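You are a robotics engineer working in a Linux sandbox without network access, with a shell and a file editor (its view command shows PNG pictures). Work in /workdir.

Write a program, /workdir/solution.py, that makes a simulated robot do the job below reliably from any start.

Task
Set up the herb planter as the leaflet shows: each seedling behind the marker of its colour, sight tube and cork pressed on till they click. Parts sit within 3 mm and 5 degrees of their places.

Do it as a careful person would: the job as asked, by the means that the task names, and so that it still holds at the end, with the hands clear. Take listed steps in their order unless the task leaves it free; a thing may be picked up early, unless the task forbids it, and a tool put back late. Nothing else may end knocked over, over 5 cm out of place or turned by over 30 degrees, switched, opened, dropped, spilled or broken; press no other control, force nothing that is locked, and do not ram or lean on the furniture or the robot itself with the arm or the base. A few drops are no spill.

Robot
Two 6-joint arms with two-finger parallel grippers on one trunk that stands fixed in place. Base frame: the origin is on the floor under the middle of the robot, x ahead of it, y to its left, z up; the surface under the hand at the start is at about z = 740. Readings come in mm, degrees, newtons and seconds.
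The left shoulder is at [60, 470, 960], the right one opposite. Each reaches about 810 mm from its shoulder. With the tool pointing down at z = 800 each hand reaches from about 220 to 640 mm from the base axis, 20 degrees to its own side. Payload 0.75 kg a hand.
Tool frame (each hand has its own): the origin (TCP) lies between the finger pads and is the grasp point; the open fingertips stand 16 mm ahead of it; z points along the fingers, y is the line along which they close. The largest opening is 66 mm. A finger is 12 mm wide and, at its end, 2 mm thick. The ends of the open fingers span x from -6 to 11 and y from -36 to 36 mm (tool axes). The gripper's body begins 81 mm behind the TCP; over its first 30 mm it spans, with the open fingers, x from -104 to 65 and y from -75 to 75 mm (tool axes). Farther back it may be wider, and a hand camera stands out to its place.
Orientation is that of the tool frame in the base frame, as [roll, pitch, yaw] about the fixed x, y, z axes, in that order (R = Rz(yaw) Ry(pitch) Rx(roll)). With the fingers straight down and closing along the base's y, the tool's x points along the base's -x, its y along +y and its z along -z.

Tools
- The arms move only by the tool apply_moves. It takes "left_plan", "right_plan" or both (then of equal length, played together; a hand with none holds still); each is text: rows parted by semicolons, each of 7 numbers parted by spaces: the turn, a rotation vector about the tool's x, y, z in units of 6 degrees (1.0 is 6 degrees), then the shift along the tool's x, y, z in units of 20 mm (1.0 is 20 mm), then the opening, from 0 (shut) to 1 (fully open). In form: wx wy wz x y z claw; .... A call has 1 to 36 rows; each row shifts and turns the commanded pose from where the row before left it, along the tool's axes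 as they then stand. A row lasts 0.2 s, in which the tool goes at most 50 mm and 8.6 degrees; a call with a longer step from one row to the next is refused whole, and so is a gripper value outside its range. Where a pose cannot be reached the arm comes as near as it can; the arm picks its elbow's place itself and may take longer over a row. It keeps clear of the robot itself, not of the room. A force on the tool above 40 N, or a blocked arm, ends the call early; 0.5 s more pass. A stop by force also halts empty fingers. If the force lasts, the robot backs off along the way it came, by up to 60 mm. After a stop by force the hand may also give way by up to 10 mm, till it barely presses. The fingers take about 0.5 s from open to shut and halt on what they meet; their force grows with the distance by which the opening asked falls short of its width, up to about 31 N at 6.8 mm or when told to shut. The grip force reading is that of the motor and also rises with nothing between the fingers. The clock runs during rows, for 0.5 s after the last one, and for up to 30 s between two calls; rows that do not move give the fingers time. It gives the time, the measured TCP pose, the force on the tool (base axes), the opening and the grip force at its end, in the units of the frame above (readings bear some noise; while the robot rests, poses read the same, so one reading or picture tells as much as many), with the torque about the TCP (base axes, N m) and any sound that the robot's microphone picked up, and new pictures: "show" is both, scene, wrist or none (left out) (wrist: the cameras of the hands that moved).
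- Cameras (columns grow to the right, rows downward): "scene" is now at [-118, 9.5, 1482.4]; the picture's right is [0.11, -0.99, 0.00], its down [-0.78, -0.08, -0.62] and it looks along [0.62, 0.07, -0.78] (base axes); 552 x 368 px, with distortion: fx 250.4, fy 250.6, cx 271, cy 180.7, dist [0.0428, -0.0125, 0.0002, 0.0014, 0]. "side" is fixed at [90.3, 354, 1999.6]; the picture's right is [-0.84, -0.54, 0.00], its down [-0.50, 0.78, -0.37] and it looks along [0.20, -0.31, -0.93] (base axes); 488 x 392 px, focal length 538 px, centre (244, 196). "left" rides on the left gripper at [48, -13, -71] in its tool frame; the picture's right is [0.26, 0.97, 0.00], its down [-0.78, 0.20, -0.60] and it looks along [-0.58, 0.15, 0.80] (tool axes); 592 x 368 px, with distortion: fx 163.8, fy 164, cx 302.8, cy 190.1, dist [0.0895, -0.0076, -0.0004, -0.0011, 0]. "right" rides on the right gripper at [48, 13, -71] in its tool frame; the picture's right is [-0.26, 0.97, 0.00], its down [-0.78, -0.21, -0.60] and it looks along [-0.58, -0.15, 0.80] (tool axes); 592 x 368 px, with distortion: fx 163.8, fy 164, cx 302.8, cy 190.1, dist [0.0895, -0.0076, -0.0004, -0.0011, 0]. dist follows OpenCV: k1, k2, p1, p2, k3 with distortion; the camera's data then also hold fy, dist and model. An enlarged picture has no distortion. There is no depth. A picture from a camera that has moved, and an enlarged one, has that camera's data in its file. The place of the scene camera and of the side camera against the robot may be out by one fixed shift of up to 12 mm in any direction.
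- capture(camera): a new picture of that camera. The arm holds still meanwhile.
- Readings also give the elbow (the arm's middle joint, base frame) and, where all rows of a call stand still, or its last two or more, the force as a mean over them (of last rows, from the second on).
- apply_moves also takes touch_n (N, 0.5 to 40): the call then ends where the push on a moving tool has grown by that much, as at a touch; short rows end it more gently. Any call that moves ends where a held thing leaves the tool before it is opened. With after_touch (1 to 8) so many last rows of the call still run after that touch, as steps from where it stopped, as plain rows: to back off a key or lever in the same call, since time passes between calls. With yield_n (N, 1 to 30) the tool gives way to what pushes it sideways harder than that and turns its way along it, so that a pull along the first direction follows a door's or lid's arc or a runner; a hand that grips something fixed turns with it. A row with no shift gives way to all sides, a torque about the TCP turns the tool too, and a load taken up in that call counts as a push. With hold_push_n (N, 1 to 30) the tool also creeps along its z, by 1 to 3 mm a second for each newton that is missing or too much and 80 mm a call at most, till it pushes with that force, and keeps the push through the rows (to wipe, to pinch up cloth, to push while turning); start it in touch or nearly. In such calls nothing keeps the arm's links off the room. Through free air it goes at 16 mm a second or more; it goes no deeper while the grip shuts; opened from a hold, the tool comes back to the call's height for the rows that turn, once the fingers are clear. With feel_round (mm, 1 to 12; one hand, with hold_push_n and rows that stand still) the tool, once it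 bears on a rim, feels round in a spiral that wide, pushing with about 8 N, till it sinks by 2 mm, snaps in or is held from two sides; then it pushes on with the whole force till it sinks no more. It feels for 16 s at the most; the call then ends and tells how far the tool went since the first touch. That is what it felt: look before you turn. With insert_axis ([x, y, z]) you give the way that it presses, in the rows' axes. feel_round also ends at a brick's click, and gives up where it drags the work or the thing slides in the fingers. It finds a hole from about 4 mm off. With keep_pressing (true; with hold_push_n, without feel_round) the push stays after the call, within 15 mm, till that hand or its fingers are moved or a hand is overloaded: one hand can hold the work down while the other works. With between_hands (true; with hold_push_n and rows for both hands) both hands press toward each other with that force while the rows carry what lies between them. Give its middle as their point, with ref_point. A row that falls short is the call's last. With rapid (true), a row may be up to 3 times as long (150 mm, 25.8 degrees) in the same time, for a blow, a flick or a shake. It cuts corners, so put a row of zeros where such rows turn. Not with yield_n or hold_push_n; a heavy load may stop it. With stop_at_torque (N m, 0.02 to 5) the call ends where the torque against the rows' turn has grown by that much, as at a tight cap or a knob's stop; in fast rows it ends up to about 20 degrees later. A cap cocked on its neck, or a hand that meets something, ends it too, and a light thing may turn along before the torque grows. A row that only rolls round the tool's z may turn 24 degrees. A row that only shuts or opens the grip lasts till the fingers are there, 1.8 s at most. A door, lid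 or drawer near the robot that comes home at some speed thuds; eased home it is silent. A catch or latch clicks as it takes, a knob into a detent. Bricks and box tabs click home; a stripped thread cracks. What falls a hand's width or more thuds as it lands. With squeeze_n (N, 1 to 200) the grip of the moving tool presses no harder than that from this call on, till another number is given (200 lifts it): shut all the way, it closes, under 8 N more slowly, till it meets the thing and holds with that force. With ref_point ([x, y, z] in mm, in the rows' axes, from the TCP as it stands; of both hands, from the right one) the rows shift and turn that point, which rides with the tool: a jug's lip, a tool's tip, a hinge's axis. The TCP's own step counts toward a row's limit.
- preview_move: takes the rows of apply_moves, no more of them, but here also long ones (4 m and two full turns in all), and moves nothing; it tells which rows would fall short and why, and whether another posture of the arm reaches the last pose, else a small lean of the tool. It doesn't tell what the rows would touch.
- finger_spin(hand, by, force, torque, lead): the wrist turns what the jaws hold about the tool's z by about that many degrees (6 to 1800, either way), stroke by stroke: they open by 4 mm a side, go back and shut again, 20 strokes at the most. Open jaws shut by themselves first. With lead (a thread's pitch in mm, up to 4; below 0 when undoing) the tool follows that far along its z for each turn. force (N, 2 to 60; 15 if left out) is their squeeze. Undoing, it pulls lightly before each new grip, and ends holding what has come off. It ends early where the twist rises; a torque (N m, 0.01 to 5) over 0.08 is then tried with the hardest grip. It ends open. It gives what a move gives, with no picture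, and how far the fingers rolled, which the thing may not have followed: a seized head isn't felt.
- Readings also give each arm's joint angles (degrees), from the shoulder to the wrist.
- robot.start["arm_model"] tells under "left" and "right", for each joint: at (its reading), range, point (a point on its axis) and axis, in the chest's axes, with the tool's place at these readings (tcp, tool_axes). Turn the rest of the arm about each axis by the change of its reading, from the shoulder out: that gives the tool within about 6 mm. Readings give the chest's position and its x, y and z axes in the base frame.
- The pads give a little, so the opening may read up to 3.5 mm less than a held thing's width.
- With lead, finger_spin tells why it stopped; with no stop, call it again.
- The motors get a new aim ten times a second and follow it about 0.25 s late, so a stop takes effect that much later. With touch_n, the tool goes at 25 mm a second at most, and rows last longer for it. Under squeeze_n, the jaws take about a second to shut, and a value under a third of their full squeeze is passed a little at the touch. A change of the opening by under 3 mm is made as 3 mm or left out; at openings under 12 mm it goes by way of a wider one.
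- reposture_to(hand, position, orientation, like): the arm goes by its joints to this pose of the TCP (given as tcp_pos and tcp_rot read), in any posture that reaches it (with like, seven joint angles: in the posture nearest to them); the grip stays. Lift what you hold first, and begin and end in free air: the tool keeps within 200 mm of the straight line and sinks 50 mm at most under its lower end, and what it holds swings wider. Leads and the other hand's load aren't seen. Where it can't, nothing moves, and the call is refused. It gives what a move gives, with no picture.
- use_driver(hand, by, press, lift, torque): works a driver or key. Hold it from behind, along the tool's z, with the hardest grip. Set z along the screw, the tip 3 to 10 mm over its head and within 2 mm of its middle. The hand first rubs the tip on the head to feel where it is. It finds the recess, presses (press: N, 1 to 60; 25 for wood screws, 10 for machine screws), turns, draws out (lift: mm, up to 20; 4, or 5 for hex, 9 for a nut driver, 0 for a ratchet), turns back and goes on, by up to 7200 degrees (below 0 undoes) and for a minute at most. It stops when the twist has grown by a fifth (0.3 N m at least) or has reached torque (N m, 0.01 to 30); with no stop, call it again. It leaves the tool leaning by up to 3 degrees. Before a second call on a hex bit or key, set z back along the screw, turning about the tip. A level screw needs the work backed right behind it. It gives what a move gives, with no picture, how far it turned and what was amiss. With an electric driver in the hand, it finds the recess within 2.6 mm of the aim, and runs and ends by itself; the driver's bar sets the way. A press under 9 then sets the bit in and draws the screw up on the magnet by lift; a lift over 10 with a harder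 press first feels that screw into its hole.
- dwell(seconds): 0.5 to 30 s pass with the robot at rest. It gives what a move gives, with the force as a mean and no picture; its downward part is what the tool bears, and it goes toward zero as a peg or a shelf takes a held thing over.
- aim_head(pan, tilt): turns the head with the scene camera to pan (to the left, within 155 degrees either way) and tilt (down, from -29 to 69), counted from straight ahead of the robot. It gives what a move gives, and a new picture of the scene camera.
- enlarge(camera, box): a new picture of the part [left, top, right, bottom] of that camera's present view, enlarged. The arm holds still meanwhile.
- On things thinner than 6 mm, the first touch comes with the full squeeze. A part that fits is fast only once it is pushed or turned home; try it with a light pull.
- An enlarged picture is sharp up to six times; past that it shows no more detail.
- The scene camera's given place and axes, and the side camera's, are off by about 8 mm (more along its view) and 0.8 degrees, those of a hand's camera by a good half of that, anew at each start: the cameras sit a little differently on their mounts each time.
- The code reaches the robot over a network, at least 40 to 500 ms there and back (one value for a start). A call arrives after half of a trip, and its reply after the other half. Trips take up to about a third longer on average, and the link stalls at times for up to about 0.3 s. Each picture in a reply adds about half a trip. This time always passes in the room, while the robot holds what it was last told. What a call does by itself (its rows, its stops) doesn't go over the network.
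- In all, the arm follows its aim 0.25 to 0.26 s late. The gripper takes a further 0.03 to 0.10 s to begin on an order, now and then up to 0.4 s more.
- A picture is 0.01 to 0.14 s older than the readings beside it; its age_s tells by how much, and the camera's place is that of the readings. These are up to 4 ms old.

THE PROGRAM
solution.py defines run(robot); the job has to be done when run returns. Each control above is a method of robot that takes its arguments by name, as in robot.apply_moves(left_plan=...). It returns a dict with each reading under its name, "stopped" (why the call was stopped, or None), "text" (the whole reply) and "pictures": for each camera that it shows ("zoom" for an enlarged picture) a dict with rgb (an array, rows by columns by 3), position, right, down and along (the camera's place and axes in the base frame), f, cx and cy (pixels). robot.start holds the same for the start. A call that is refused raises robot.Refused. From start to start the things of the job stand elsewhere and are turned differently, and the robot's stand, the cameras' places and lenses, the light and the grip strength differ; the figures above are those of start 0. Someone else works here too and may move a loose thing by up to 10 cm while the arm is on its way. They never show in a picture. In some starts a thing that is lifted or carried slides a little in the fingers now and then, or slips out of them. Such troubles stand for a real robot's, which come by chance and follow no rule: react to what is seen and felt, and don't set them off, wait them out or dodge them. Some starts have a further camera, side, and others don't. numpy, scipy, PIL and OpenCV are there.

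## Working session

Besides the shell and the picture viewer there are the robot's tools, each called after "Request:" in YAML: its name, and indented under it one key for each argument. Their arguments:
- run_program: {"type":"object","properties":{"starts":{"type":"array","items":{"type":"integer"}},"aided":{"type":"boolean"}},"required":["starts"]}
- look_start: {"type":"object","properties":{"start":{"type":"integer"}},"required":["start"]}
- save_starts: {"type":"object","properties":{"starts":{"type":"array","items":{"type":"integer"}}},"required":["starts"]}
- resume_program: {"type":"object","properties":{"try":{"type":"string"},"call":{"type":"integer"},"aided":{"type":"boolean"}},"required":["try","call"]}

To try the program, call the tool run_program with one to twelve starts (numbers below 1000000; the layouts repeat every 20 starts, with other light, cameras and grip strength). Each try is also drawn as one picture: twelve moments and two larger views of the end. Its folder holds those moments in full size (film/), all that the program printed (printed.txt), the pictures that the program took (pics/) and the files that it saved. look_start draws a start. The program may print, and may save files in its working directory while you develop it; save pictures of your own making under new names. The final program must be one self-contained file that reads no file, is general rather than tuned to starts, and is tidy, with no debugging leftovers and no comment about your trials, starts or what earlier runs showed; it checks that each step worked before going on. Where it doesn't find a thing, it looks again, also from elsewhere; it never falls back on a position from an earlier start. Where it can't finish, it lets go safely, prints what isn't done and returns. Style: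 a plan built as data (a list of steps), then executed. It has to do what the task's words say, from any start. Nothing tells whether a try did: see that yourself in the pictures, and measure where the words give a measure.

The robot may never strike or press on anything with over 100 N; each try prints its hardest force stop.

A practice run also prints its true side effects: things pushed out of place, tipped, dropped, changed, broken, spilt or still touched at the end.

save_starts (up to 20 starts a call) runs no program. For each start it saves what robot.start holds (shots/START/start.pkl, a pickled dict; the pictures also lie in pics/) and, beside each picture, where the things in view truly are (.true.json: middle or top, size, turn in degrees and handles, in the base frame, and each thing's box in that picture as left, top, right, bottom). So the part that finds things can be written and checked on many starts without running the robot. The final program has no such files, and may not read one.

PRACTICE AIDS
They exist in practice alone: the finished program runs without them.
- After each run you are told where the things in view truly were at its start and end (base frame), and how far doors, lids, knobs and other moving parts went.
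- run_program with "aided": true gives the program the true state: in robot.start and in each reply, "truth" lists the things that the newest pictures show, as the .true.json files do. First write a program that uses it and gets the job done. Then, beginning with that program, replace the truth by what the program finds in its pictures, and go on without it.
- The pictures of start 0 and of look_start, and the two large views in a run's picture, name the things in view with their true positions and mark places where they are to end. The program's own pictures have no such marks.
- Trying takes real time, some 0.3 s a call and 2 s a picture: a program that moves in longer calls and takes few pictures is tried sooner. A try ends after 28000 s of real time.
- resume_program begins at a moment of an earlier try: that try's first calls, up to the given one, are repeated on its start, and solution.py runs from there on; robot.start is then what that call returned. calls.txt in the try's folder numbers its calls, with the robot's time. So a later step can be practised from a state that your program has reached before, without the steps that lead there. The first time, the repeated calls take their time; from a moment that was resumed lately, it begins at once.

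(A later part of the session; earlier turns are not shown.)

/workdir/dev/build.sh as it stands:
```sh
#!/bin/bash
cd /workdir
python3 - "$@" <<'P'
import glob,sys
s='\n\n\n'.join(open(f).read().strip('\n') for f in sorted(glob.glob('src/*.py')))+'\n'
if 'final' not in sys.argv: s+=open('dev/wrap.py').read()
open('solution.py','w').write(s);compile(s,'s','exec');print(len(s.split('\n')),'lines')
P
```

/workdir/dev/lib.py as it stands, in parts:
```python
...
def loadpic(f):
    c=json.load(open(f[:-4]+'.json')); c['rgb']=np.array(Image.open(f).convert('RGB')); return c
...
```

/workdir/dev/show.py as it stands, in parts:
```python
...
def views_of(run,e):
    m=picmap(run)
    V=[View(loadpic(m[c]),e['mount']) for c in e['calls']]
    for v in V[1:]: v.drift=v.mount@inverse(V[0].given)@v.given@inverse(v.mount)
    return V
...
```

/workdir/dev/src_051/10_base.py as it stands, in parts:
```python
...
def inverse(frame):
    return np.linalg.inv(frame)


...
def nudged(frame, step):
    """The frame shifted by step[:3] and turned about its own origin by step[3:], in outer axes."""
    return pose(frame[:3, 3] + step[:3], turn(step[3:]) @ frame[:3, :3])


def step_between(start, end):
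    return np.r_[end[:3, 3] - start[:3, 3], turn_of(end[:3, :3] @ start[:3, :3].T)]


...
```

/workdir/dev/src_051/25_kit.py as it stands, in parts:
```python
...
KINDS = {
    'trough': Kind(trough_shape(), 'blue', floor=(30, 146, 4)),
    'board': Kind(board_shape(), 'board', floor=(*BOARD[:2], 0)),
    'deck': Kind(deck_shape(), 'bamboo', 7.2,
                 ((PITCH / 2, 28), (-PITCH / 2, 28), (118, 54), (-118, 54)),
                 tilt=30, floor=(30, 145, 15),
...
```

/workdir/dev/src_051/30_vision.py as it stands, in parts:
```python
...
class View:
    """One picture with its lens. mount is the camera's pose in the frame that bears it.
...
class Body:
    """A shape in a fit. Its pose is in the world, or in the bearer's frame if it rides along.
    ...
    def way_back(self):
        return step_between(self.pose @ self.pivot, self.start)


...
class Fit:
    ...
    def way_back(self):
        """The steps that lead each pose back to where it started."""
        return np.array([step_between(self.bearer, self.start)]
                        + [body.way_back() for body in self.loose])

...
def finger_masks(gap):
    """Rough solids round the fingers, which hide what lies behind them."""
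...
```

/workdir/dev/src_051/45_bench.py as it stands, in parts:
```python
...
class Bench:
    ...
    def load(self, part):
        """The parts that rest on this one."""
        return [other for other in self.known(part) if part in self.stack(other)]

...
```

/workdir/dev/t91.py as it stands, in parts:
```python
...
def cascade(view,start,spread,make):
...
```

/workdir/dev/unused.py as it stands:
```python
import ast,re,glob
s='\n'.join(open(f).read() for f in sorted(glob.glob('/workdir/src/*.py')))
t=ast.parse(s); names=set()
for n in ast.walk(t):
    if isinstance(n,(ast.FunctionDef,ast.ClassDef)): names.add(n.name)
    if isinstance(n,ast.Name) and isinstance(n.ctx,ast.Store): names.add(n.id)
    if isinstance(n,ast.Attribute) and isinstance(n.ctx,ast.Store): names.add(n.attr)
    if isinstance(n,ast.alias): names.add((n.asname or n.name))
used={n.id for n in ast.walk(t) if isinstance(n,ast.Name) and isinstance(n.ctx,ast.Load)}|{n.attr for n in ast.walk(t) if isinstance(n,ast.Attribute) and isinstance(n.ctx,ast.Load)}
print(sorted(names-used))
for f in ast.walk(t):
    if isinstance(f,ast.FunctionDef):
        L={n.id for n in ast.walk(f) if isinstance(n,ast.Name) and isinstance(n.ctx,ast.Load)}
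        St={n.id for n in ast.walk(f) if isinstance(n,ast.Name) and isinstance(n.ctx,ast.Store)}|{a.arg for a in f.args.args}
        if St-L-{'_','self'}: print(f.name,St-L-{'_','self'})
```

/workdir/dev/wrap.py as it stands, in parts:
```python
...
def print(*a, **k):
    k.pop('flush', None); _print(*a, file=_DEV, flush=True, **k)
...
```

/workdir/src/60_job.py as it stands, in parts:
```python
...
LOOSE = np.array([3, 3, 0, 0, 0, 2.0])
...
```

Request:
run_program:
  starts: [506,518]
  aided: true

```text
start 506: the program ran to its end; ended at 223 s after 133 calls; force stops 0; side effects: none; picture: runs/053_start506/film.png
truly, at the start (base frame, mm): level float middle [490.0, 245.0, 785.0], turned -90.0 degrees; bamboo deck middle [494.0, 45.0, 763.0], turned -90.0 degrees; slotted plant pot middle [405.0, 240.0, 771.0], turned -90.0 degrees; basil seedling middle [405.0, -73.0, 790.0], turned -90.0 degrees; basil marker middle [630.0, -160.0, 779.0], turned -90.0 degrees; slotted plant pot middle [405.0, 157.0, 771.0], turned -90.0 degrees; chives seedling middle [405.0, -143.0, 797.0], turned -90.0 degrees; chives marker middle [490.0, -160.0, 779.0], turned -90.0 degrees; slotted plant pot middle [405.0, 74.0, 771.0], turned -90.0 degrees; parsley seedling middle [405.0, -3.0, 787.0], turned -90.0 degrees; parsley marker middle [560.0, -160.0, 779.0], turned -90.0 degrees; clear sight tube middle [635.0, 245.0, 774.0], turned -90.0 degrees; cork stopper middle [565.0, 247.0, 765.0], turned -90.0 degrees; knurled gland nut middle [433.0, -275.0, 747.0], turned -90.0 degrees; knurled gland nut middle [502.0, -275.0, 747.0], turned -90.0 degrees; potting board middle [530.0, 45.0, 754.0], turned -90.0 degrees
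truly, at the end (base frame, mm): level float middle [610.0, 168.0, 792.0], turned -86.0 degrees; bamboo deck middle [610.0, 45.0, 807.0], turned -90.0 degrees; slotted plant pot middle [405.0, 240.0, 771.0], turned -90.0 degrees; basil seedling middle [405.0, -73.0, 790.0], turned -90.0 degrees; basil marker middle [630.0, -160.0, 779.0], turned -90.0 degrees; slotted plant pot middle [405.0, 157.0, 771.0], turned -90.0 degrees; chives seedling middle [405.0, -143.0, 797.0], turned -90.0 degrees; chives marker middle [490.0, -160.0, 779.0], turned -90.0 degrees; slotted plant pot middle [405.0, 74.0, 771.0], turned -90.0 degrees; parsley seedling middle [405.0, -3.0, 787.0], turned -90.0 degrees; parsley marker middle [560.0, -160.0, 779.0], turned -90.0 degrees; clear sight tube middle [635.0, 245.0, 774.0], turned -90.0 degrees; cork stopper middle [565.0, 247.0, 765.0], turned -90.0 degrees; green index cap middle [412.0, -452.0, 747.0], turned -90.0 degrees; red index cap middle [412.0, -512.0, 747.0], turned -90.0 degrees; knurled gland nut middle [433.0, -275.0, 747.0], turned -90.0 degrees

start 518: the program ran to its end; ended at 234 s after 140 calls; force stops 0; side effects: none; picture: runs/053_start518/film.png
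truly, at the start (base frame, mm): level float middle [390.0, 95.0, 785.0], turned -90.0 degrees; bamboo deck middle [394.0, -105.0, 763.0], turned -90.0 degrees; slotted plant pot middle [305.0, 90.0, 771.0], turned -90.0 degrees; basil seedling middle [305.0, -223.0, 790.0], turned -90.0 degrees; basil marker middle [530.0, -310.0, 779.0], turned -90.0 degrees; slotted plant pot middle [305.0, 7.0, 771.0], turned -90.0 degrees; chives seedling middle [305.0, -293.0, 797.0], turned -90.0 degrees; chives marker middle [390.0, -310.0, 779.0], turned -90.0 degrees; slotted plant pot middle [305.0, -76.0, 771.0], turned -90.0 degrees; parsley seedling middle [305.0, -153.0, 787.0], turned -90.0 degrees; parsley marker middle [460.0, -310.0, 779.0], turned -90.0 degrees; clear sight tube middle [535.0, 95.0, 774.0], turned -90.0 degrees; cork stopper middle [465.0, 97.0, 765.0], turned -90.0 degrees; knurled gland nut middle [402.0, -425.0, 747.0], turned -90.0 degrees; knurled gland nut middle [471.0, -425.0, 747.0], turned -90.0 degrees; gauze strainer middle [534.0, -422.0, 768.0], turned -90.0 degrees
truly, at the end (base frame, mm): level float middle [510.0, 18.0, 792.0], turned -100.0 degrees; bamboo deck middle [510.0, -104.0, 807.0], turned -90.0 degrees; slotted plant pot middle [305.0, 90.0, 771.0], turned -90.0 degrees; basil seedling middle [305.0, -223.0, 790.0], turned -90.0 degrees; basil marker middle [530.0, -310.0, 779.0], turned -90.0 degrees; slotted plant pot middle [305.0, 7.0, 771.0], turned -90.0 degrees; chives seedling middle [305.0, -293.0, 797.0], turned -90.0 degrees; chives marker middle [390.0, -310.0, 779.0], turned -90.0 degrees; slotted plant pot middle [305.0, -76.0, 771.0], turned -90.0 degrees; parsley seedling middle [305.0, -153.0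, 787.0], turned -90.0 degrees; parsley marker middle [460.0, -310.0, 779.0], turned -90.0 degrees; clear sight tube middle [535.0, 95.0, 774.0], turned -90.0 degrees; cork stopper middle [465.0, 97.0, 765.0], turned -90.0 degrees; knurled gland nut middle [333.0, -425.0, 747.0], turned -90.0 degrees; knurled gland nut middle [402.0, -425.0, 747.0], turned -90.0 degrees; knurled gland nut middle [471.0, -425.0, 747.0], turned -90.0 degrees
```

```bash
cd /workdir && grep -A16 "FETCH deck" runs/053_start506/dev.txt | cut -c1-200 | head -40; echo; grep -i "trouble\|slip\|survey" runs/053_start518/dev.txt | cut -c1-200
```

```text
#58 FETCH deck [475.3  61.9 752. ] lean 0 left h1 t20 t 132.7
#60     fit1 left d=[-0.9 -1.9  0.4  0.5 -0.1  0.4] 0.97 | deck [-0.4 -0.6  0.   0.  -0.   0. ] 560/0.95
#64     fit1 left d=[-0.3 -0.5 -0.3  0.1 -0.2  0.1] 0.95 | deck [-0.  -0.2  0.   0.  -0.  -0.2] 950/0.92
#66       line_up 2 [-0.  -0.1  0.   0.1 -0.3 -0.1] up 6.6
#67       sink 1 [ 0.8  0.2 -0.5  0.2 -0.6 -0. ] F [-2.2  1.9  1.6]
#68       shut 54.0
#70     fit1 left d=[-0.5 -0.5  0.4 -0.   0.1 -0.1] 0.97 | deck [ 0.2  0.2 -1.2 -0.3 -0.2 -0. ] 773/0.92
#72 PUT deck  gap 54.0 h0 t20
#76     fit1 left d=[ 0.9 -0.1  1.5 -0.1  0.6  0.1] 0.91 | trough [ 0.1 -1.3 -0.  -0.  -0.   0. ] 931/0.93 | deck [ 0.1 -0.1 -0.2 -0.1  0.1 -0.1] 1491/0.91
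#76       off [ 0.5  4.7 33.   0.8  1.2  0.4] gap 54.0 F [-5.5  3.7 -0.9]
#80     fit1 left d=[ 0.9  0.5 -0.3 -0.1  0.  -0.1] 0.93 | trough [ 0.4  0.4 -0.  -0.  -0.  -0.1] 987/0.96 | deck [-0.   0.1  0.1  0.1  0.   0. ] 1483/0.90
#80       off [ 0.4 -3.6 33.7 -0.6 -0.3 -0.3] gap 54.0 F [ 9.7 -6.4 -2.8]
#83       line_up 3 [ 0.1  0.2  0.   0.3  0.  -0. ] up 6.0
#85       sink 2 [-1.2  2.2 -5.9  0.8  0.5  0. ] F [-5.9  4.6  0.1]
#88     fit1 left d=[-0.3  0.3 -0.3 -0.  -0.3 -0.2] 0.90 | trough [ 0.1  0.1 -0.  -0.   0.   0.1] 837/0.91 | deck [ 0.   0.1  0.1  0.2 -0.1 -0. ] 1473/0.89
#88       off [-1.9  2.1 20.6  0.7  0.2 -0.2] gap 54.0 F [-5.9  4.6  0.1]
#92     fit1 left d=[-0.1 -0.7  0.3  0.1 -0.1 -0. ] 0.93 | trough [-0.1 -0.5  0.   0.   0.   0.1] 862/0.95 | deck [-0.   0.1  0.1  0.1 -0.1 -0. ] 1471/0.89

#7 survey missing [] 
#134 survey missing [] 
#137 survey missing [] 
#140 survey missing [] 
```

```bash
cd /workdir/dev && cat > t95.py <<'E'
from t91 import *
run='/workdir/runs/053_start506'
e=[e for e in pickle.load(open(run+'/log.pkl','rb')) if e['calls']==[60]][-1]
old=views_of(run,e)[0]; view=View(loadpic('/workdir/runs/052_start506/pics/076_left.png'),e['mount'])
rel=e['mount']@inverse(old.given)@view.given@inverse(e['mount']); print('moved',step_between(np.eye(4),rel))
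for seed in range(5):
    rng=np.random.default_rng(seed)
    def make(width):
        B=[]
        for b in e['bodies']:
            if not b['name']: B.append(finger_masks(e['gap']))
            elif b['name']=='deck': B.append(Body(KINDS['deck'].shape,b['start'],LOOSE*width)); f=B[-1]
            else: B.append(Body(KINDS[b['name']].shape,b['start'],b['slack']))
        return B,f
    fit,f=cascade(view,nudged(e['start']@rel,rng.normal(size=6)*(1,1,1,.2,.2,.2)*(seed>0)),e['slack'],make)
    print('deck',-f.way_back(),f.seen,'%.2f'%f.support,'all %.2f'%fit.support)
E
python3 t95.py
```

```text
moved [ 0.43  1.12  1.24  0.18  0.1  -0.08]
deck [-3.43  0.71  0.    0.   -0.   -0.02] 553 0.47 all 0.76
deck [-3.43 -2.47  0.    0.   -0.   -0.09] 537 0.44 all 0.76
deck [-3.18  1.18  0.    0.   -0.    0.07] 555 0.46 all 0.76
deck [-3.15  1.53  0.    0.   -0.    0.05] 553 0.47 all 0.76
deck [-3.36  0.73  0.    0.   -0.    0.02] 554 0.47 all 0.77
```

```bash
cd /workdir && echo '{}' > dev/opt.json && dev/build.sh final && awk 'length>100' solution.py; python3 dev/unused.py; md5sum solution.py; cp solution.py dev/final_054.py; cp -r src dev/src_054
```

```text
2255 lines
['_', '__init__']
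25ea0e97069de2f5cc044626a6e56147  solution.py
```

Request:
run_program:
  starts: [600,603,606,608,610,611,612,614,616,617,618,619]

```text
start 600: the program ran to its end; ended at 990 s after 612 calls; force stops 0; side effects: none; picture: runs/054_start600/film.png
truly, at the start (base frame, mm): level float middle [390.0, 195.0, 785.0], turned -90.0 degrees; bamboo deck middle [394.0, -5.0, 763.0], turned -90.0 degrees; slotted plant pot middle [305.0, 190.0, 771.0], turned -90.0 degrees; basil seedling middle [305.0, -123.0, 790.0], turned -90.0 degrees; basil marker middle [530.0, -210.0, 779.0], turned -90.0 degrees; slotted plant pot middle [305.0, 107.0, 771.0], turned -90.0 degrees; chives seedling middle [305.0, -193.0, 797.0], turned -90.0 degrees; chives marker middle [390.0, -210.0, 779.0], turned -90.0 degrees; slotted plant pot middle [305.0, 24.0, 771.0], turned -90.0 degrees; parsley seedling middle [305.0, -53.0, 787.0], turned -90.0 degrees; parsley marker middle [460.0, -210.0, 779.0], turned -90.0 degrees; clear sight tube middle [535.0, 195.0, 774.0], turned -90.0 degrees; cork stopper middle [465.0, 197.0, 765.0], turned -90.0 degrees; potting board middle [430.0, -5.0, 754.0], turned -90.0 degrees; blue planter trough middle [503.0, -5.0, 777.0], turned -90.0 degrees; knurled gland nut middle [402.0, -325.0, 747.0], turned -90.0 degrees
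truly, at the end (base frame, mm): level float middle [510.0, 118.0, 792.0], turned -100.0 degrees; bamboo deck middle [510.0, -6.0, 807.0], turned -90.0 degrees; slotted plant pot middle [511.0, 63.0, 805.0], turned -131.0 degrees; basil seedling middle [511.0, 63.0, 828.0], turned -85.0 degrees; basil marker middle [466.0, 65.0, 807.0], turned -90.0 degrees; slotted plant pot middle [510.0, -6.0, 805.0], turned -100.0 degrees; chives seedling middle [510.0, -6.0, 835.0], turned -45.0 degrees; chives marker middle [466.0, -5.0, 807.0], turned -89.0 degrees; slotted plant pot middle [510.0, -76.0, 805.0], turned -100.0 degrees; parsley seedling middle [510.0, -75.0, 825.0], turned -115.0 degrees; parsley marker middle [465.0, -75.0, 807.0], turned -90.0 degrees; clear sight tube middle [510.0, 117.0, 835.0], turned -90.0 degrees; cork stopper middle [510.0, -129.0, 813.0], turned -157.0 degrees; knurled gland nut middle [333.0, -325.0, 747.0], turned -90.0 degrees; green index cap middle [312.0, -502.0, 747.0], turned -90.0 degrees; knurled gland nut middle [402.0, -325.0, 747.0], turned -90.0 degrees
The planter is set up.

start 603: the program ran to its end; ended at 1028 s after 604 calls; force stops 0; side effects: none; picture: runs/054_start603/film.png
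truly, at the start (base frame, mm): level float middle [390.0, 145.0, 785.0], turned -90.0 degrees; bamboo deck middle [394.0, -55.0, 763.0], turned -90.0 degrees; slotted plant pot middle [305.0, 140.0, 771.0], turned -90.0 degrees; basil seedling middle [305.0, -173.0, 790.0], turned -90.0 degrees; basil marker middle [530.0, -260.0, 779.0], turned -90.0 degrees; slotted plant pot middle [305.0, 57.0, 771.0], turned -90.0 degrees; chives seedling middle [305.0, -243.0, 797.0], turned -90.0 degrees; chives marker middle [390.0, -260.0, 779.0], turned -90.0 degrees; slotted plant pot middle [305.0, -26.0, 771.0], turned -90.0 degrees; parsley seedling middle [305.0, -103.0, 787.0], turned -90.0 degrees; parsley marker middle [460.0, -260.0, 779.0], turned -90.0 degrees; clear sight tube middle [535.0, 145.0, 774.0], turned -90.0 degrees; cork stopper middle [465.0, 147.0, 765.0], turned -90.0 degrees; potting board middle [430.0, -55.0, 754.0], turned -90.0 degrees; blue planter trough middle [503.0, -55.0, 777.0], turned -90.0 degrees; knurled gland nut middle [333.0, -375.0, 747.0], turned -90.0 degrees
truly, at the end (base frame, mm): level float middle [511.0, 68.0, 792.0], turned -82.0 degrees; bamboo deck middle [511.0, -56.0, 807.0], turned -90.0 degrees; slotted plant pot middle [511.0, 15.0, 805.0], turned -111.0 degrees; basil seedling middle [511.0, 16.0, 828.0], turned -90.0 degrees; basil marker middle [466.0, 15.0, 807.0], turned -89.0 degrees; slotted plant pot middle [511.0, -55.0, 805.0], turned -113.0 degrees; chives seedling middle [510.0, -55.0, 835.0], turned -48.0 degrees; chives marker middle [466.0, -55.0, 807.0], turned -90.0 degrees; slotted plant pot middle [512.0, -126.0, 805.0], turned -99.0 degrees; parsley seedling middle [512.0, -126.0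, 825.0], turned -104.0 degrees; parsley marker middle [466.0, -125.0, 807.0], turned -90.0 degrees; clear sight tube middle [511.0, 67.0, 835.0], turned -89.0 degrees; cork stopper middle [511.0, -179.0, 813.0], turned -174.0 degrees; knurled gland nut middle [333.0, -375.0, 747.0], turned -90.0 degrees; knurled gland nut middle [402.0, -375.0, 747.0], turned -90.0 degrees; green index cap middle [312.0, -552.0, 747.0], turned -90.0 degrees
The planter is set up.

start 606: the program ran to its end; ended at 1361 s after 664 calls; force stops 0; side effects: none; picture: runs/054_start606/film.png
truly, at the start (base frame, mm): level float middle [490.0, 245.0, 785.0], turned -90.0 degrees; bamboo deck middle [494.0, 45.0, 763.0], turned -90.0 degrees; slotted plant pot middle [405.0, 240.0, 771.0], turned -90.0 degrees; basil seedling middle [405.0, -73.0, 790.0], turned -90.0 degrees; basil marker middle [630.0, -160.0, 779.0], turned -90.0 degrees; slotted plant pot middle [405.0, 157.0, 771.0], turned -90.0 degrees; chives seedling middle [405.0, -143.0, 797.0], turned -90.0 degrees; chives marker middle [490.0, -160.0, 779.0], turned -90.0 degrees; slotted plant pot middle [405.0, 74.0, 771.0], turned -90.0 degrees; parsley seedling middle [405.0, -3.0, 787.0], turned -90.0 degrees; parsley marker middle [560.0, -160.0, 779.0], turned -90.0 degrees; clear sight tube middle [635.0, 245.0, 774.0], turned -90.0 degrees; cork stopper middle [565.0, 247.0, 765.0], turned -90.0 degrees; knurled gland nut middle [433.0, -275.0, 747.0], turned -90.0 degrees; potting board middle [530.0, 45.0, 754.0], turned -90.0 degrees; blue planter trough middle [603.0, 45.0, 777.0], turned -90.0 degrees
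truly, at the end (base frame, mm): level float middle [609.0, 168.0, 792.0], turned -86.0 degrees; bamboo deck middle [608.0, 46.0, 807.0], turned -90.0 degrees; slotted plant pot middle [608.0, 115.0, 805.0], turned -65.0 degrees; basil seedling middle [607.0, 115.0, 828.0], turned -36.0 degrees; basil marker middle [565.0, 115.0, 807.0], turned -91.0 degrees; slotted plant pot middle [608.0, 45.0, 805.0], turned -22.0 degrees; chives seedling middle [608.0, 44.0, 835.0], turned -46.0 degrees; chives marker middle [565.0, 45.0, 807.0], turned -90.0 degrees; slotted plant pot middle [608.0, -24.0, 805.0], turned -52.0 degrees; parsley seedling middle [608.0, -23.0, 825.0], turned -45.0 degrees; parsley marker middle [564.0, -25.0, 807.0], turned -90.0 degrees; clear sight tube middle [608.0, 169.0, 835.0], turned -92.0 degrees; cork stopper middle [608.0, -77.0, 813.0], turned -143.0 degrees; green index cap middle [412.0, -452.0, 747.0], turned -90.0 degrees; red index cap middle [412.0, -512.0, 747.0], turned -90.0 degrees; knurled gland nut middle [433.0, -275.0, 747.0], turned -90.0 degrees
The planter is set up.

start 608: the program ran to its end; ended at 952 s after 616 calls; force stops 0; side effects: none; picture: runs/054_start608/film.png
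truly, at the start (base frame, mm): level float middle [440.0, 145.0, 785.0], turned -90.0 degrees; bamboo deck middle [444.0, -55.0, 763.0], turned -90.0 degrees; slotted plant pot middle [355.0, 140.0, 771.0], turned -90.0 degrees; basil seedling middle [355.0, -173.0, 790.0], turned -90.0 degrees; basil marker middle [580.0, -260.0, 779.0], turned -90.0 degrees; slotted plant pot middle [355.0, 57.0, 771.0], turned -90.0 degrees; chives seedling middle [355.0, -243.0, 797.0], turned -90.0 degrees; chives marker middle [440.0, -260.0, 779.0], turned -90.0 degrees; slotted plant pot middle [355.0, -26.0, 771.0], turned -90.0 degrees; parsley seedling middle [355.0, -103.0, 787.0], turned -90.0 degrees; parsley marker middle [510.0, -260.0, 779.0], turned -90.0 degrees; clear sight tube middle [585.0, 145.0, 774.0], turned -90.0 degrees; cork stopper middle [515.0, 147.0, 765.0], turned -90.0 degrees; potting board middle [480.0, -55.0, 754.0], turned -90.0 degrees; knurled gland nut middle [383.0, -375.0, 747.0], turned -90.0 degrees; blue planter trough middle [553.0, -55.0, 777.0], turned -90.0 degrees
truly, at the end (base frame, mm): level float middle [561.0, 68.0, 792.0], turned -41.0 degrees; bamboo deck middle [562.0, -54.0, 807.0], turned -90.0 degrees; slotted plant pot middle [562.0, 16.0, 805.0], turned -113.0 degrees; basil seedling middle [562.0, 16.0, 828.0], turned -98.0 degrees; basil marker middle [517.0, 15.0, 807.0], turned -90.0 degrees; slotted plant pot middle [562.0, -54.0, 805.0], turned -120.0 degrees; chives seedling middle [562.0, -55.0, 835.0], turned -135.0 degrees; chives marker middle [517.0, -54.0, 807.0], turned -89.0 degrees; slotted plant pot middle [562.0, -123.0, 805.0], turned -90.0 degrees; parsley seedling middle [562.0, -123.0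, 825.0], turned -106.0 degrees; parsley marker middle [517.0, -125.0, 807.0], turned -91.0 degrees; clear sight tube middle [562.0, 69.0, 835.0], turned -90.0 degrees; cork stopper middle [561.0, -177.0, 813.0], turned -144.0 degrees; knurled gland nut middle [383.0, -375.0, 747.0], turned -90.0 degrees; knurled gland nut middle [452.0, -375.0, 747.0], turned -90.0 degrees; green index cap middle [362.0, -552.0, 747.0], turned -90.0 degrees
Trouble: the right camera does not show the cork where it was
The planter is set up.

start 610: the program ran to its end; ended at 1283 s after 647 calls; force stops 0; side effects: none; picture: runs/054_start610/film.png
truly, at the start (base frame, mm): level float middle [440.0, 245.0, 785.0], turned -90.0 degrees; bamboo deck middle [444.0, 45.0, 763.0], turned -90.0 degrees; slotted plant pot middle [355.0, 240.0, 771.0], turned -90.0 degrees; basil seedling middle [355.0, -73.0, 790.0], turned -90.0 degrees; basil marker middle [580.0, -160.0, 779.0], turned -90.0 degrees; slotted plant pot middle [355.0, 157.0, 771.0], turned -90.0 degrees; chives seedling middle [355.0, -143.0, 797.0], turned -90.0 degrees; chives marker middle [440.0, -160.0, 779.0], turned -90.0 degrees; slotted plant pot middle [355.0, 74.0, 771.0], turned -90.0 degrees; parsley seedling middle [355.0, -3.0, 787.0], turned -90.0 degrees; parsley marker middle [510.0, -160.0, 779.0], turned -90.0 degrees; clear sight tube middle [585.0, 245.0, 774.0], turned -90.0 degrees; cork stopper middle [515.0, 247.0, 765.0], turned -90.0 degrees; potting board middle [480.0, 45.0, 754.0], turned -90.0 degrees; knurled gland nut middle [383.0, -275.0, 747.0], turned -90.0 degrees; knurled gland nut middle [452.0, -275.0, 747.0], turned -90.0 degrees
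truly, at the end (base frame, mm): level float middle [560.0, 168.0, 792.0], turned -81.0 degrees; bamboo deck middle [560.0, 45.0, 807.0], turned -90.0 degrees; slotted plant pot middle [560.0, 115.0, 805.0], turned -153.0 degrees; basil seedling middle [559.0, 116.0, 828.0], turned -86.0 degrees; basil marker middle [516.0, 115.0, 807.0], turned -91.0 degrees; slotted plant pot middle [561.0, 44.0, 805.0], turned -30.0 degrees; chives seedling middle [561.0, 44.0, 835.0], turned -17.0 degrees; chives marker middle [515.0, 46.0, 807.0], turned -90.0 degrees; slotted plant pot middle [559.0, -25.0, 805.0], turned -50.0 degrees; parsley seedling middle [559.0, -25.0, 825.0], turned -74.0 degrees; parsley marker middle [515.0, -25.0, 807.0], turned -90.0 degrees; clear sight tube middle [561.0, 168.0, 835.0], turned -100.0 degrees; cork stopper middle [560.0, -78.0, 813.0], turned -168.0 degrees; green index cap middle [362.0, -452.0, 747.0], turned -90.0 degrees; red index cap middle [362.0, -512.0, 747.0], turned -90.0 degrees; knurled gland nut middle [383.0, -275.0, 747.0], turned -90.0 degrees
Trouble: the chives seedling has slipped out of the left hand
The planter is set up.

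start 611: the program ran to its end; ended at 1178 s after 678 calls; force stops 0; side effects: none; picture: runs/054_start611/film.png
truly, at the start (base frame, mm): level float middle [440.0, 195.0, 785.0], turned -90.0 degrees; bamboo deck middle [444.0, -5.0, 763.0], turned -90.0 degrees; slotted plant pot middle [355.0, 190.0, 771.0], turned -90.0 degrees; basil seedling middle [355.0, -123.0, 790.0], turned -90.0 degrees; basil marker middle [580.0, -210.0, 779.0], turned -90.0 degrees; slotted plant pot middle [355.0, 107.0, 771.0], turned -90.0 degrees; chives seedling middle [355.0, -193.0, 797.0], turned -90.0 degrees; chives marker middle [440.0, -210.0, 779.0], turned -90.0 degrees; slotted plant pot middle [355.0, 24.0, 771.0], turned -90.0 degrees; parsley seedling middle [355.0, -53.0, 787.0], turned -90.0 degrees; parsley marker middle [510.0, -210.0, 779.0], turned -90.0 degrees; clear sight tube middle [585.0, 195.0, 774.0], turned -90.0 degrees; cork stopper middle [515.0, 197.0, 765.0], turned -90.0 degrees; knurled gland nut middle [383.0, -325.0, 747.0], turned -90.0 degrees; potting board middle [480.0, -5.0, 754.0], turned -90.0 degrees; knurled gland nut middle [452.0, -325.0, 747.0], turned -90.0 degrees
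truly, at the end (base frame, mm): level float middle [561.0, 118.0, 792.0], turned -91.0 degrees; bamboo deck middle [561.0, -6.0, 807.0], turned -90.0 degrees; slotted plant pot middle [562.0, 64.0, 805.0], turned -61.0 degrees; basil seedling middle [562.0, 64.0, 828.0], turned -85.0 degrees; basil marker middle [516.0, 65.0, 807.0], turned -93.0 degrees; slotted plant pot middle [561.0, -6.0, 805.0], turned -131.0 degrees; chives seedling middle [562.0, -7.0, 835.0], turned -46.0 degrees; chives marker middle [516.0, -5.0, 807.0], turned -90.0 degrees; slotted plant pot middle [561.0, -76.0, 805.0], turned -102.0 degrees; parsley seedling middle [562.0, -75.0, 825.0], turned -115.0 degrees; parsley marker middle [516.0, -75.0, 807.0], turned -90.0 degrees; clear sight tube middle [561.0, 117.0, 835.0], turned -90.0 degrees; cork stopper middle [560.0, -129.0, 813.0], turned -167.0 degrees; knurled gland nut middle [383.0, -325.0, 747.0], turned -90.0 degrees; green index cap middle [362.0, -502.0, 747.0], turned -90.0 degrees; knurled gland nut middle [452.0, -325.0, 747.0], turned -90.0 degrees
The planter is set up.

start 612: the program ran to its end; ended at 1390 s after 660 calls; force stops 0; side effects: none; picture: runs/054_start612/film.png
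truly, at the start (base frame, mm): level float middle [440.0, 245.0, 785.0], turned -90.0 degrees; bamboo deck middle [444.0, 45.0, 763.0], turned -90.0 degrees; slotted plant pot middle [355.0, 240.0, 771.0], turned -90.0 degrees; basil seedling middle [355.0, -73.0, 790.0], turned -90.0 degrees; basil marker middle [580.0, -160.0, 779.0], turned -90.0 degrees; slotted plant pot middle [355.0, 157.0, 771.0], turned -90.0 degrees; chives seedling middle [355.0, -143.0, 797.0], turned -90.0 degrees; chives marker middle [440.0, -160.0, 779.0], turned -90.0 degrees; slotted plant pot middle [355.0, 74.0, 771.0], turned -90.0 degrees; parsley seedling middle [355.0, -3.0, 787.0], turned -90.0 degrees; parsley marker middle [510.0, -160.0, 779.0], turned -90.0 degrees; clear sight tube middle [585.0, 245.0, 774.0], turned -90.0 degrees; cork stopper middle [515.0, 247.0, 765.0], turned -90.0 degrees; breakfast tray middle [488.0, 444.0, 756.0], turned -90.0 degrees; knurled gland nut middle [383.0, -275.0, 747.0], turned -90.0 degrees; potting board middle [480.0, 45.0, 754.0], turned -90.0 degrees
truly, at the end (base frame, mm): level float middle [562.0, 167.0, 792.0], turned -90.0 degrees; bamboo deck middle [562.0, 44.0, 807.0], turned -90.0 degrees; slotted plant pot middle [563.0, 113.0, 805.0], turned -139.0 degrees; basil seedling middle [563.0, 113.0, 828.0], turned -95.0 degrees; basil marker middle [517.0, 115.0, 807.0], turned -92.0 degrees; slotted plant pot middle [562.0, 43.0, 805.0], turned -140.0 degrees; chives seedling middle [562.0, 43.0, 835.0], turned -45.0 degrees; chives marker middle [517.0, 45.0, 807.0], turned -89.0 degrees; slotted plant pot middle [561.0, -26.0, 805.0], turned -37.0 degrees; parsley seedling middle [561.0, -25.0, 825.0], turned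 -65.0 degrees; parsley marker middle [516.0, -26.0, 807.0], turned -90.0 degrees; clear sight tube middle [562.0, 167.0, 835.0], turned -91.0 degrees; cork stopper middle [561.0, -79.0, 813.0], turned -168.0 degrees; green index cap middle [362.0, -452.0, 747.0], turned -90.0 degrees; red index cap middle [362.0, -512.0, 747.0], turned -90.0 degrees; knurled gland nut middle [383.0, -275.0, 747.0], turned -90.0 degrees
The planter is set up.

start 614: the program ran to its end; ended at 935 s after 624 calls; force stops 0; side effects: none; picture: runs/054_start614/film.png
truly, at the start (base frame, mm): level float middle [390.0, 95.0, 785.0], turned -90.0 degrees; bamboo deck middle [394.0, -105.0, 763.0], turned -90.0 degrees; slotted plant pot middle [305.0, 90.0, 771.0], turned -90.0 degrees; basil seedling middle [305.0, -223.0, 790.0], turned -90.0 degrees; basil marker middle [530.0, -310.0, 779.0], turned -90.0 degrees; slotted plant pot middle [305.0, 7.0, 771.0], turned -90.0 degrees; chives seedling middle [305.0, -293.0, 797.0], turned -90.0 degrees; chives marker middle [390.0, -310.0, 779.0], turned -90.0 degrees; slotted plant pot middle [305.0, -76.0, 771.0], turned -90.0 degrees; parsley seedling middle [305.0, -153.0, 787.0], turned -90.0 degrees; parsley marker middle [460.0, -310.0, 779.0], turned -90.0 degrees; clear sight tube middle [535.0, 95.0, 774.0], turned -90.0 degrees; cork stopper middle [465.0, 97.0, 765.0], turned -90.0 degrees; knurled gland nut middle [402.0, -425.0, 747.0], turned -90.0 degrees; knurled gland nut middle [471.0, -425.0, 747.0], turned -90.0 degrees; gauze strainer middle [534.0, -422.0, 768.0], turned -90.0 degrees
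truly, at the end (base frame, mm): level float middle [510.0, 19.0, 792.0], turned -111.0 degrees; bamboo deck middle [512.0, -104.0, 807.0], turned -90.0 degrees; slotted plant pot middle [512.0, -33.0, 805.0], turned -109.0 degrees; basil seedling middle [513.0, -33.0, 828.0], turned -35.0 degrees; basil marker middle [467.0, -34.0, 807.0], turned -90.0 degrees; slotted plant pot middle [512.0, -104.0, 805.0], turned -109.0 degrees; chives seedling middle [513.0, -104.0, 835.0], turned -105.0 degrees; chives marker middle [466.0, -103.0, 807.0], turned -90.0 degrees; slotted plant pot middle [512.0, -173.0, 805.0], turned -100.0 degrees; parsley seedling middle [513.0, -173.0, 825.0], turned -105.0 degrees; parsley marker middle [467.0, -174.0, 807.0], turned -90.0 degrees; clear sight tube middle [512.0, 19.0, 835.0], turned -99.0 degrees; cork stopper middle [512.0, -227.0, 813.0], turned -19.0 degrees; knurled gland nut middle [333.0, -425.0, 747.0], turned -90.0 degrees; knurled gland nut middle [402.0, -425.0, 747.0], turned -90.0 degrees; breakfast tray middle [438.0, 294.0, 756.0], turned -90.0 degrees
The planter is set up.

start 616: the program ran to its end; ended at 924 s after 583 calls; force stops 0; side effects: none; picture: runs/054_start616/film.png
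truly, at the start (base frame, mm): level float middle [440.0, 145.0, 785.0], turned -90.0 degrees; bamboo deck middle [444.0, -55.0, 763.0], turned -90.0 degrees; slotted plant pot middle [355.0, 140.0, 771.0], turned -90.0 degrees; basil seedling middle [355.0, -173.0, 790.0], turned -90.0 degrees; basil marker middle [580.0, -260.0, 779.0], turned -90.0 degrees; slotted plant pot middle [355.0, 57.0, 771.0], turned -90.0 degrees; chives seedling middle [355.0, -243.0, 797.0], turned -90.0 degrees; chives marker middle [440.0, -260.0, 779.0], turned -90.0 degrees; slotted plant pot middle [355.0, -26.0, 771.0], turned -90.0 degrees; parsley seedling middle [355.0, -103.0, 787.0], turned -90.0 degrees; parsley marker middle [510.0, -260.0, 779.0], turned -90.0 degrees; clear sight tube middle [585.0, 145.0, 774.0], turned -90.0 degrees; cork stopper middle [515.0, 147.0, 765.0], turned -90.0 degrees; potting board middle [480.0, -55.0, 754.0], turned -90.0 degrees; blue planter trough middle [553.0, -55.0, 777.0], turned -90.0 degrees; knurled gland nut middle [383.0, -375.0, 747.0], turned -90.0 degrees
truly, at the end (base frame, mm): level float middle [560.0, 68.0, 792.0], turned -48.0 degrees; bamboo deck middle [559.0, -55.0, 807.0], turned -90.0 degrees; slotted plant pot middle [559.0, 14.0, 805.0], turned -111.0 degrees; basil seedling middle [559.0, 13.0, 828.0], turned -94.0 degrees; basil marker middle [515.0, 15.0, 807.0], turned -90.0 degrees; slotted plant pot middle [559.0, -55.0, 805.0], turned -109.0 degrees; chives seedling middle [559.0, -55.0, 835.0], turned -176.0 degrees; chives marker middle [515.0, -55.0, 807.0], turned -90.0 degrees; slotted plant pot middle [559.0, -124.0, 805.0], turned -89.0 degrees; parsley seedling middle [560.0, -124.0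, 825.0], turned -105.0 degrees; parsley marker middle [516.0, -125.0, 807.0], turned -90.0 degrees; clear sight tube middle [559.0, 68.0, 835.0], turned -89.0 degrees; cork stopper middle [559.0, -178.0, 813.0], turned -145.0 degrees; knurled gland nut middle [383.0, -375.0, 747.0], turned -90.0 degrees; knurled gland nut middle [452.0, -375.0, 747.0], turned -90.0 degrees; green index cap middle [362.0, -552.0, 747.0], turned -90.0 degrees
The planter is set up.

start 617: the program ran to its end; ended at 1105 s after 635 calls; force stops 0; side effects: none; picture: runs/054_start617/film.png
truly, at the start (base frame, mm): level float middle [390.0, 195.0, 785.0], turned -90.0 degrees; bamboo deck middle [394.0, -5.0, 763.0], turned -90.0 degrees; slotted plant pot middle [305.0, 190.0, 771.0], turned -90.0 degrees; basil seedling middle [305.0, -123.0, 790.0], turned -90.0 degrees; basil marker middle [530.0, -210.0, 779.0], turned -90.0 degrees; slotted plant pot middle [305.0, 107.0, 771.0], turned -90.0 degrees; chives seedling middle [305.0, -193.0, 797.0], turned -90.0 degrees; chives marker middle [390.0, -210.0, 779.0], turned -90.0 degrees; slotted plant pot middle [305.0, 24.0, 771.0], turned -90.0 degrees; parsley seedling middle [305.0, -53.0, 787.0], turned -90.0 degrees; parsley marker middle [460.0, -210.0, 779.0], turned -90.0 degrees; clear sight tube middle [535.0, 195.0, 774.0], turned -90.0 degrees; cork stopper middle [465.0, 197.0, 765.0], turned -90.0 degrees; breakfast tray middle [438.0, 394.0, 756.0], turned -90.0 degrees; blue planter trough middle [503.0, -5.0, 777.0], turned -90.0 degrees; potting board middle [430.0, -5.0, 754.0], turned -90.0 degrees
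truly, at the end (base frame, mm): level float middle [510.0, 118.0, 792.0], turned -90.0 degrees; bamboo deck middle [509.0, -4.0, 807.0], turned -90.0 degrees; slotted plant pot middle [509.0, 66.0, 805.0], turned -119.0 degrees; basil seedling middle [510.0, 66.0, 828.0], turned -85.0 degrees; basil marker middle [465.0, 67.0, 807.0], turned -91.0 degrees; slotted plant pot middle [510.0, -4.0, 805.0], turned -111.0 degrees; chives seedling middle [510.0, -4.0, 835.0], turned -52.0 degrees; chives marker middle [465.0, -4.0, 807.0], turned -89.0 degrees; slotted plant pot middle [509.0, -73.0, 805.0], turned -99.0 degrees; parsley seedling middle [510.0, -73.0, 825.0], turned -114.0 degrees; parsley marker middle [465.0, -73.0, 807.0], turned -90.0 degrees; clear sight tube middle [509.0, 119.0, 835.0], turned -99.0 degrees; cork stopper middle [508.0, -127.0, 813.0], turned -165.0 degrees; knurled gland nut middle [333.0, -325.0, 747.0], turned -90.0 degrees; green index cap middle [312.0, -502.0, 747.0], turned -90.0 degrees; knurled gland nut middle [402.0, -325.0, 747.0], turned -90.0 degrees
The planter is set up.

start 618: the program ran to its end; ended at 1018 s after 572 calls; force stops 0; side effects: none; picture: runs/054_start618/film.png
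truly, at the start (base frame, mm): level float middle [390.0, 95.0, 785.0], turned -90.0 degrees; bamboo deck middle [394.0, -105.0, 763.0], turned -90.0 degrees; slotted plant pot middle [305.0, 90.0, 771.0], turned -90.0 degrees; basil seedling middle [305.0, -223.0, 790.0], turned -90.0 degrees; basil marker middle [530.0, -310.0, 779.0], turned -90.0 degrees; slotted plant pot middle [305.0, 7.0, 771.0], turned -90.0 degrees; chives seedling middle [305.0, -293.0, 797.0], turned -90.0 degrees; chives marker middle [390.0, -310.0, 779.0], turned -90.0 degrees; slotted plant pot middle [305.0, -76.0, 771.0], turned -90.0 degrees; parsley seedling middle [305.0, -153.0, 787.0], turned -90.0 degrees; parsley marker middle [460.0, -310.0, 779.0], turned -90.0 degrees; clear sight tube middle [535.0, 95.0, 774.0], turned -90.0 degrees; cork stopper middle [465.0, 97.0, 765.0], turned -90.0 degrees; potting board middle [430.0, -105.0, 754.0], turned -90.0 degrees; blue planter trough middle [503.0, -105.0, 777.0], turned -90.0 degrees; knurled gland nut middle [333.0, -425.0, 747.0], turned -90.0 degrees
truly, at the end (base frame, mm): level float middle [510.0, 19.0, 792.0], turned -106.0 degrees; bamboo deck middle [511.0, -103.0, 807.0], turned -90.0 degrees; slotted plant pot middle [511.0, -33.0, 805.0], turned -111.0 degrees; basil seedling middle [510.0, -33.0, 828.0], turned -17.0 degrees; basil marker middle [466.0, -35.0, 807.0], turned -90.0 degrees; slotted plant pot middle [510.0, -104.0, 805.0], turned -112.0 degrees; chives seedling middle [511.0, -103.0, 835.0], turned -47.0 degrees; chives marker middle [466.0, -104.0, 807.0], turned -90.0 degrees; slotted plant pot middle [510.0, -172.0, 805.0], turned -90.0 degrees; parsley seedling middle [510.0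, -172.0, 825.0], turned -106.0 degrees; parsley marker middle [466.0, -174.0, 807.0], turned -90.0 degrees; clear sight tube middle [511.0, 20.0, 835.0], turned -100.0 degrees; cork stopper middle [510.0, -226.0, 813.0], turned -159.0 degrees; knurled gland nut middle [333.0, -425.0, 747.0], turned -90.0 degrees; knurled gland nut middle [402.0, -425.0, 747.0], turned -90.0 degrees; knurled gland nut middle [471.0, -425.0, 747.0], turned -90.0 degrees
The planter is set up.

start 619: the program ran to its end; ended at 1117 s after 700 calls; force stops 0; side effects: none; picture: runs/054_start619/film.png
truly, at the start (base frame, mm): level float middle [440.0, 195.0, 785.0], turned -90.0 degrees; bamboo deck middle [444.0, -5.0, 763.0], turned -90.0 degrees; slotted plant pot middle [355.0, 190.0, 771.0], turned -90.0 degrees; basil seedling middle [355.0, -123.0, 790.0], turned -90.0 degrees; basil marker middle [580.0, -210.0, 779.0], turned -90.0 degrees; slotted plant pot middle [355.0, 107.0, 771.0], turned -90.0 degrees; chives seedling middle [355.0, -193.0, 797.0], turned -90.0 degrees; chives marker middle [440.0, -210.0, 779.0], turned -90.0 degrees; slotted plant pot middle [355.0, 24.0, 771.0], turned -90.0 degrees; parsley seedling middle [355.0, -53.0, 787.0], turned -90.0 degrees; parsley marker middle [510.0, -210.0, 779.0], turned -90.0 degrees; clear sight tube middle [585.0, 195.0, 774.0], turned -90.0 degrees; cork stopper middle [515.0, 197.0, 765.0], turned -90.0 degrees; knurled gland nut middle [383.0, -325.0, 747.0], turned -90.0 degrees; potting board middle [480.0, -5.0, 754.0], turned -90.0 degrees; knurled gland nut middle [452.0, -325.0, 747.0], turned -90.0 degrees
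truly, at the end (base frame, mm): level float middle [560.0, 118.0, 792.0], turned -90.0 degrees; bamboo deck middle [559.0, -6.0, 807.0], turned -90.0 degrees; slotted plant pot middle [560.0, 64.0, 805.0], turned -60.0 degrees; basil seedling middle [560.0, 64.0, 828.0], turned -84.0 degrees; basil marker middle [516.0, 65.0, 807.0], turned -92.0 degrees; slotted plant pot middle [560.0, -7.0, 805.0], turned -112.0 degrees; chives seedling middle [561.0, -7.0, 835.0], turned -45.0 degrees; chives marker middle [515.0, -5.0, 807.0], turned -90.0 degrees; slotted plant pot middle [560.0, -77.0, 805.0], turned -89.0 degrees; parsley seedling middle [560.0, -78.0, 825.0], turned -109.0 degrees; parsley marker middle [516.0, -75.0, 807.0], turned -90.0 degrees; clear sight tube middle [559.0, 117.0, 835.0], turned -99.0 degrees; cork stopper middle [559.0, -129.0, 813.0], turned -155.0 degrees; green index cap middle [362.0, -502.0, 747.0], turned -90.0 degrees; knurled gland nut middle [383.0, -325.0, 747.0], turned -90.0 degrees; red index cap middle [362.0, -562.0, 747.0], turned -90.0 degrees
The planter is set up.
```

```bash
cd /workdir && md5sum solution.py dev/final_054.py && wc solution.py && ls runs | tail -30 && ls src dev
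```

```text
25ea0e97069de2f5cc044626a6e56147  solution.py
25ea0e97069de2f5cc044626a6e56147  dev/final_054.py
  2254  13095 108646 solution.py
051_start1113
051_start1115
051_start23
051_start351
052_start506
052_start507
052_start508
052_start509
052_start510
052_start511
052_start512
052_start513
052_start514
052_start515
052_start516
052_start518
053_start506
053_start518
054_start600
054_start603
054_start606
054_start608
054_start610
054_start611
054_start612
054_start614
054_start616
054_start617
054_start618
054_start619
dev:
D.pkl
b302.pkl
ba.py
build.sh
cams.pkl
cast.pkl
cast2.pkl
dr
drift.py
drift2.py
e1.py
e2.py
ed.py
exp1.py
exp2.py
exp3.py
exp4.py
exp5.py
exp6.py
exp_head.py
fa.pkl
fin.py
final_041.py
final_051.py
final_054.py
finger.pkl
jl.py
lg
lib.py
mk.py
model0.py
o.png
o1.png
opt.json
pecks.py
plot.py
poses.pkl
seat.py
sheet.py
show.py
src_021
src_023
src_026
src_029
src_030
src_032
src_034
src_036
src_038
src_041
src_051
src_054
st.py
sv.py
t1.py
t10.py
t11.py
t12.py
t13.py
t14.py
t15.py
t16.py
t17.py
t2.py
t20.py
t21.py
t22.py
t23.py
t24.py
t25.py
t26.py
t3.py
t30.py
t31.py
t32.py
t33.py
t34.py
t35.py
t36.py
t37.py
t38.py
t4.py
t40.py
t41.py
t42.py
t43.py
t44.py
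t45.py
t5.py
t50.py
t51.py
t52.py
t53.py
t6.py
t60.py
t61.py
t62.py
t63.py
t64.py
t65.py
t66.py
t67.py
t7.py
t70.py
t71.py
t72.py
t73.py
t74.py
t8.py
t80.py
t81.py
t82.py
t83.py
t84.py
t85.py
t86.py
t87.py
t88.py
t89.py
t9.py
t90.py
t91.py
t92.py
t93.py
t94.py
t95.py
tr
unused.py
util.py
v302.pkl
wrap.py

src:
10_base.py
20_shapes.py
25_kit.py
30_vision.py
40_chain.py
45_bench.py
50_hand.py
55_reach.py
60_job.py
```

```bash
cd /workdir && ls runs/054_start610 runs/054_start619 && cat runs/054_start619/printed.txt | tail -40
```

```text
runs/054_start610:
calls.txt
film
film.png
pics
printed.txt
solution.py

runs/054_start619:
calls.txt
film
film.png
pics
printed.txt
solution.py
The planter is set up.
```

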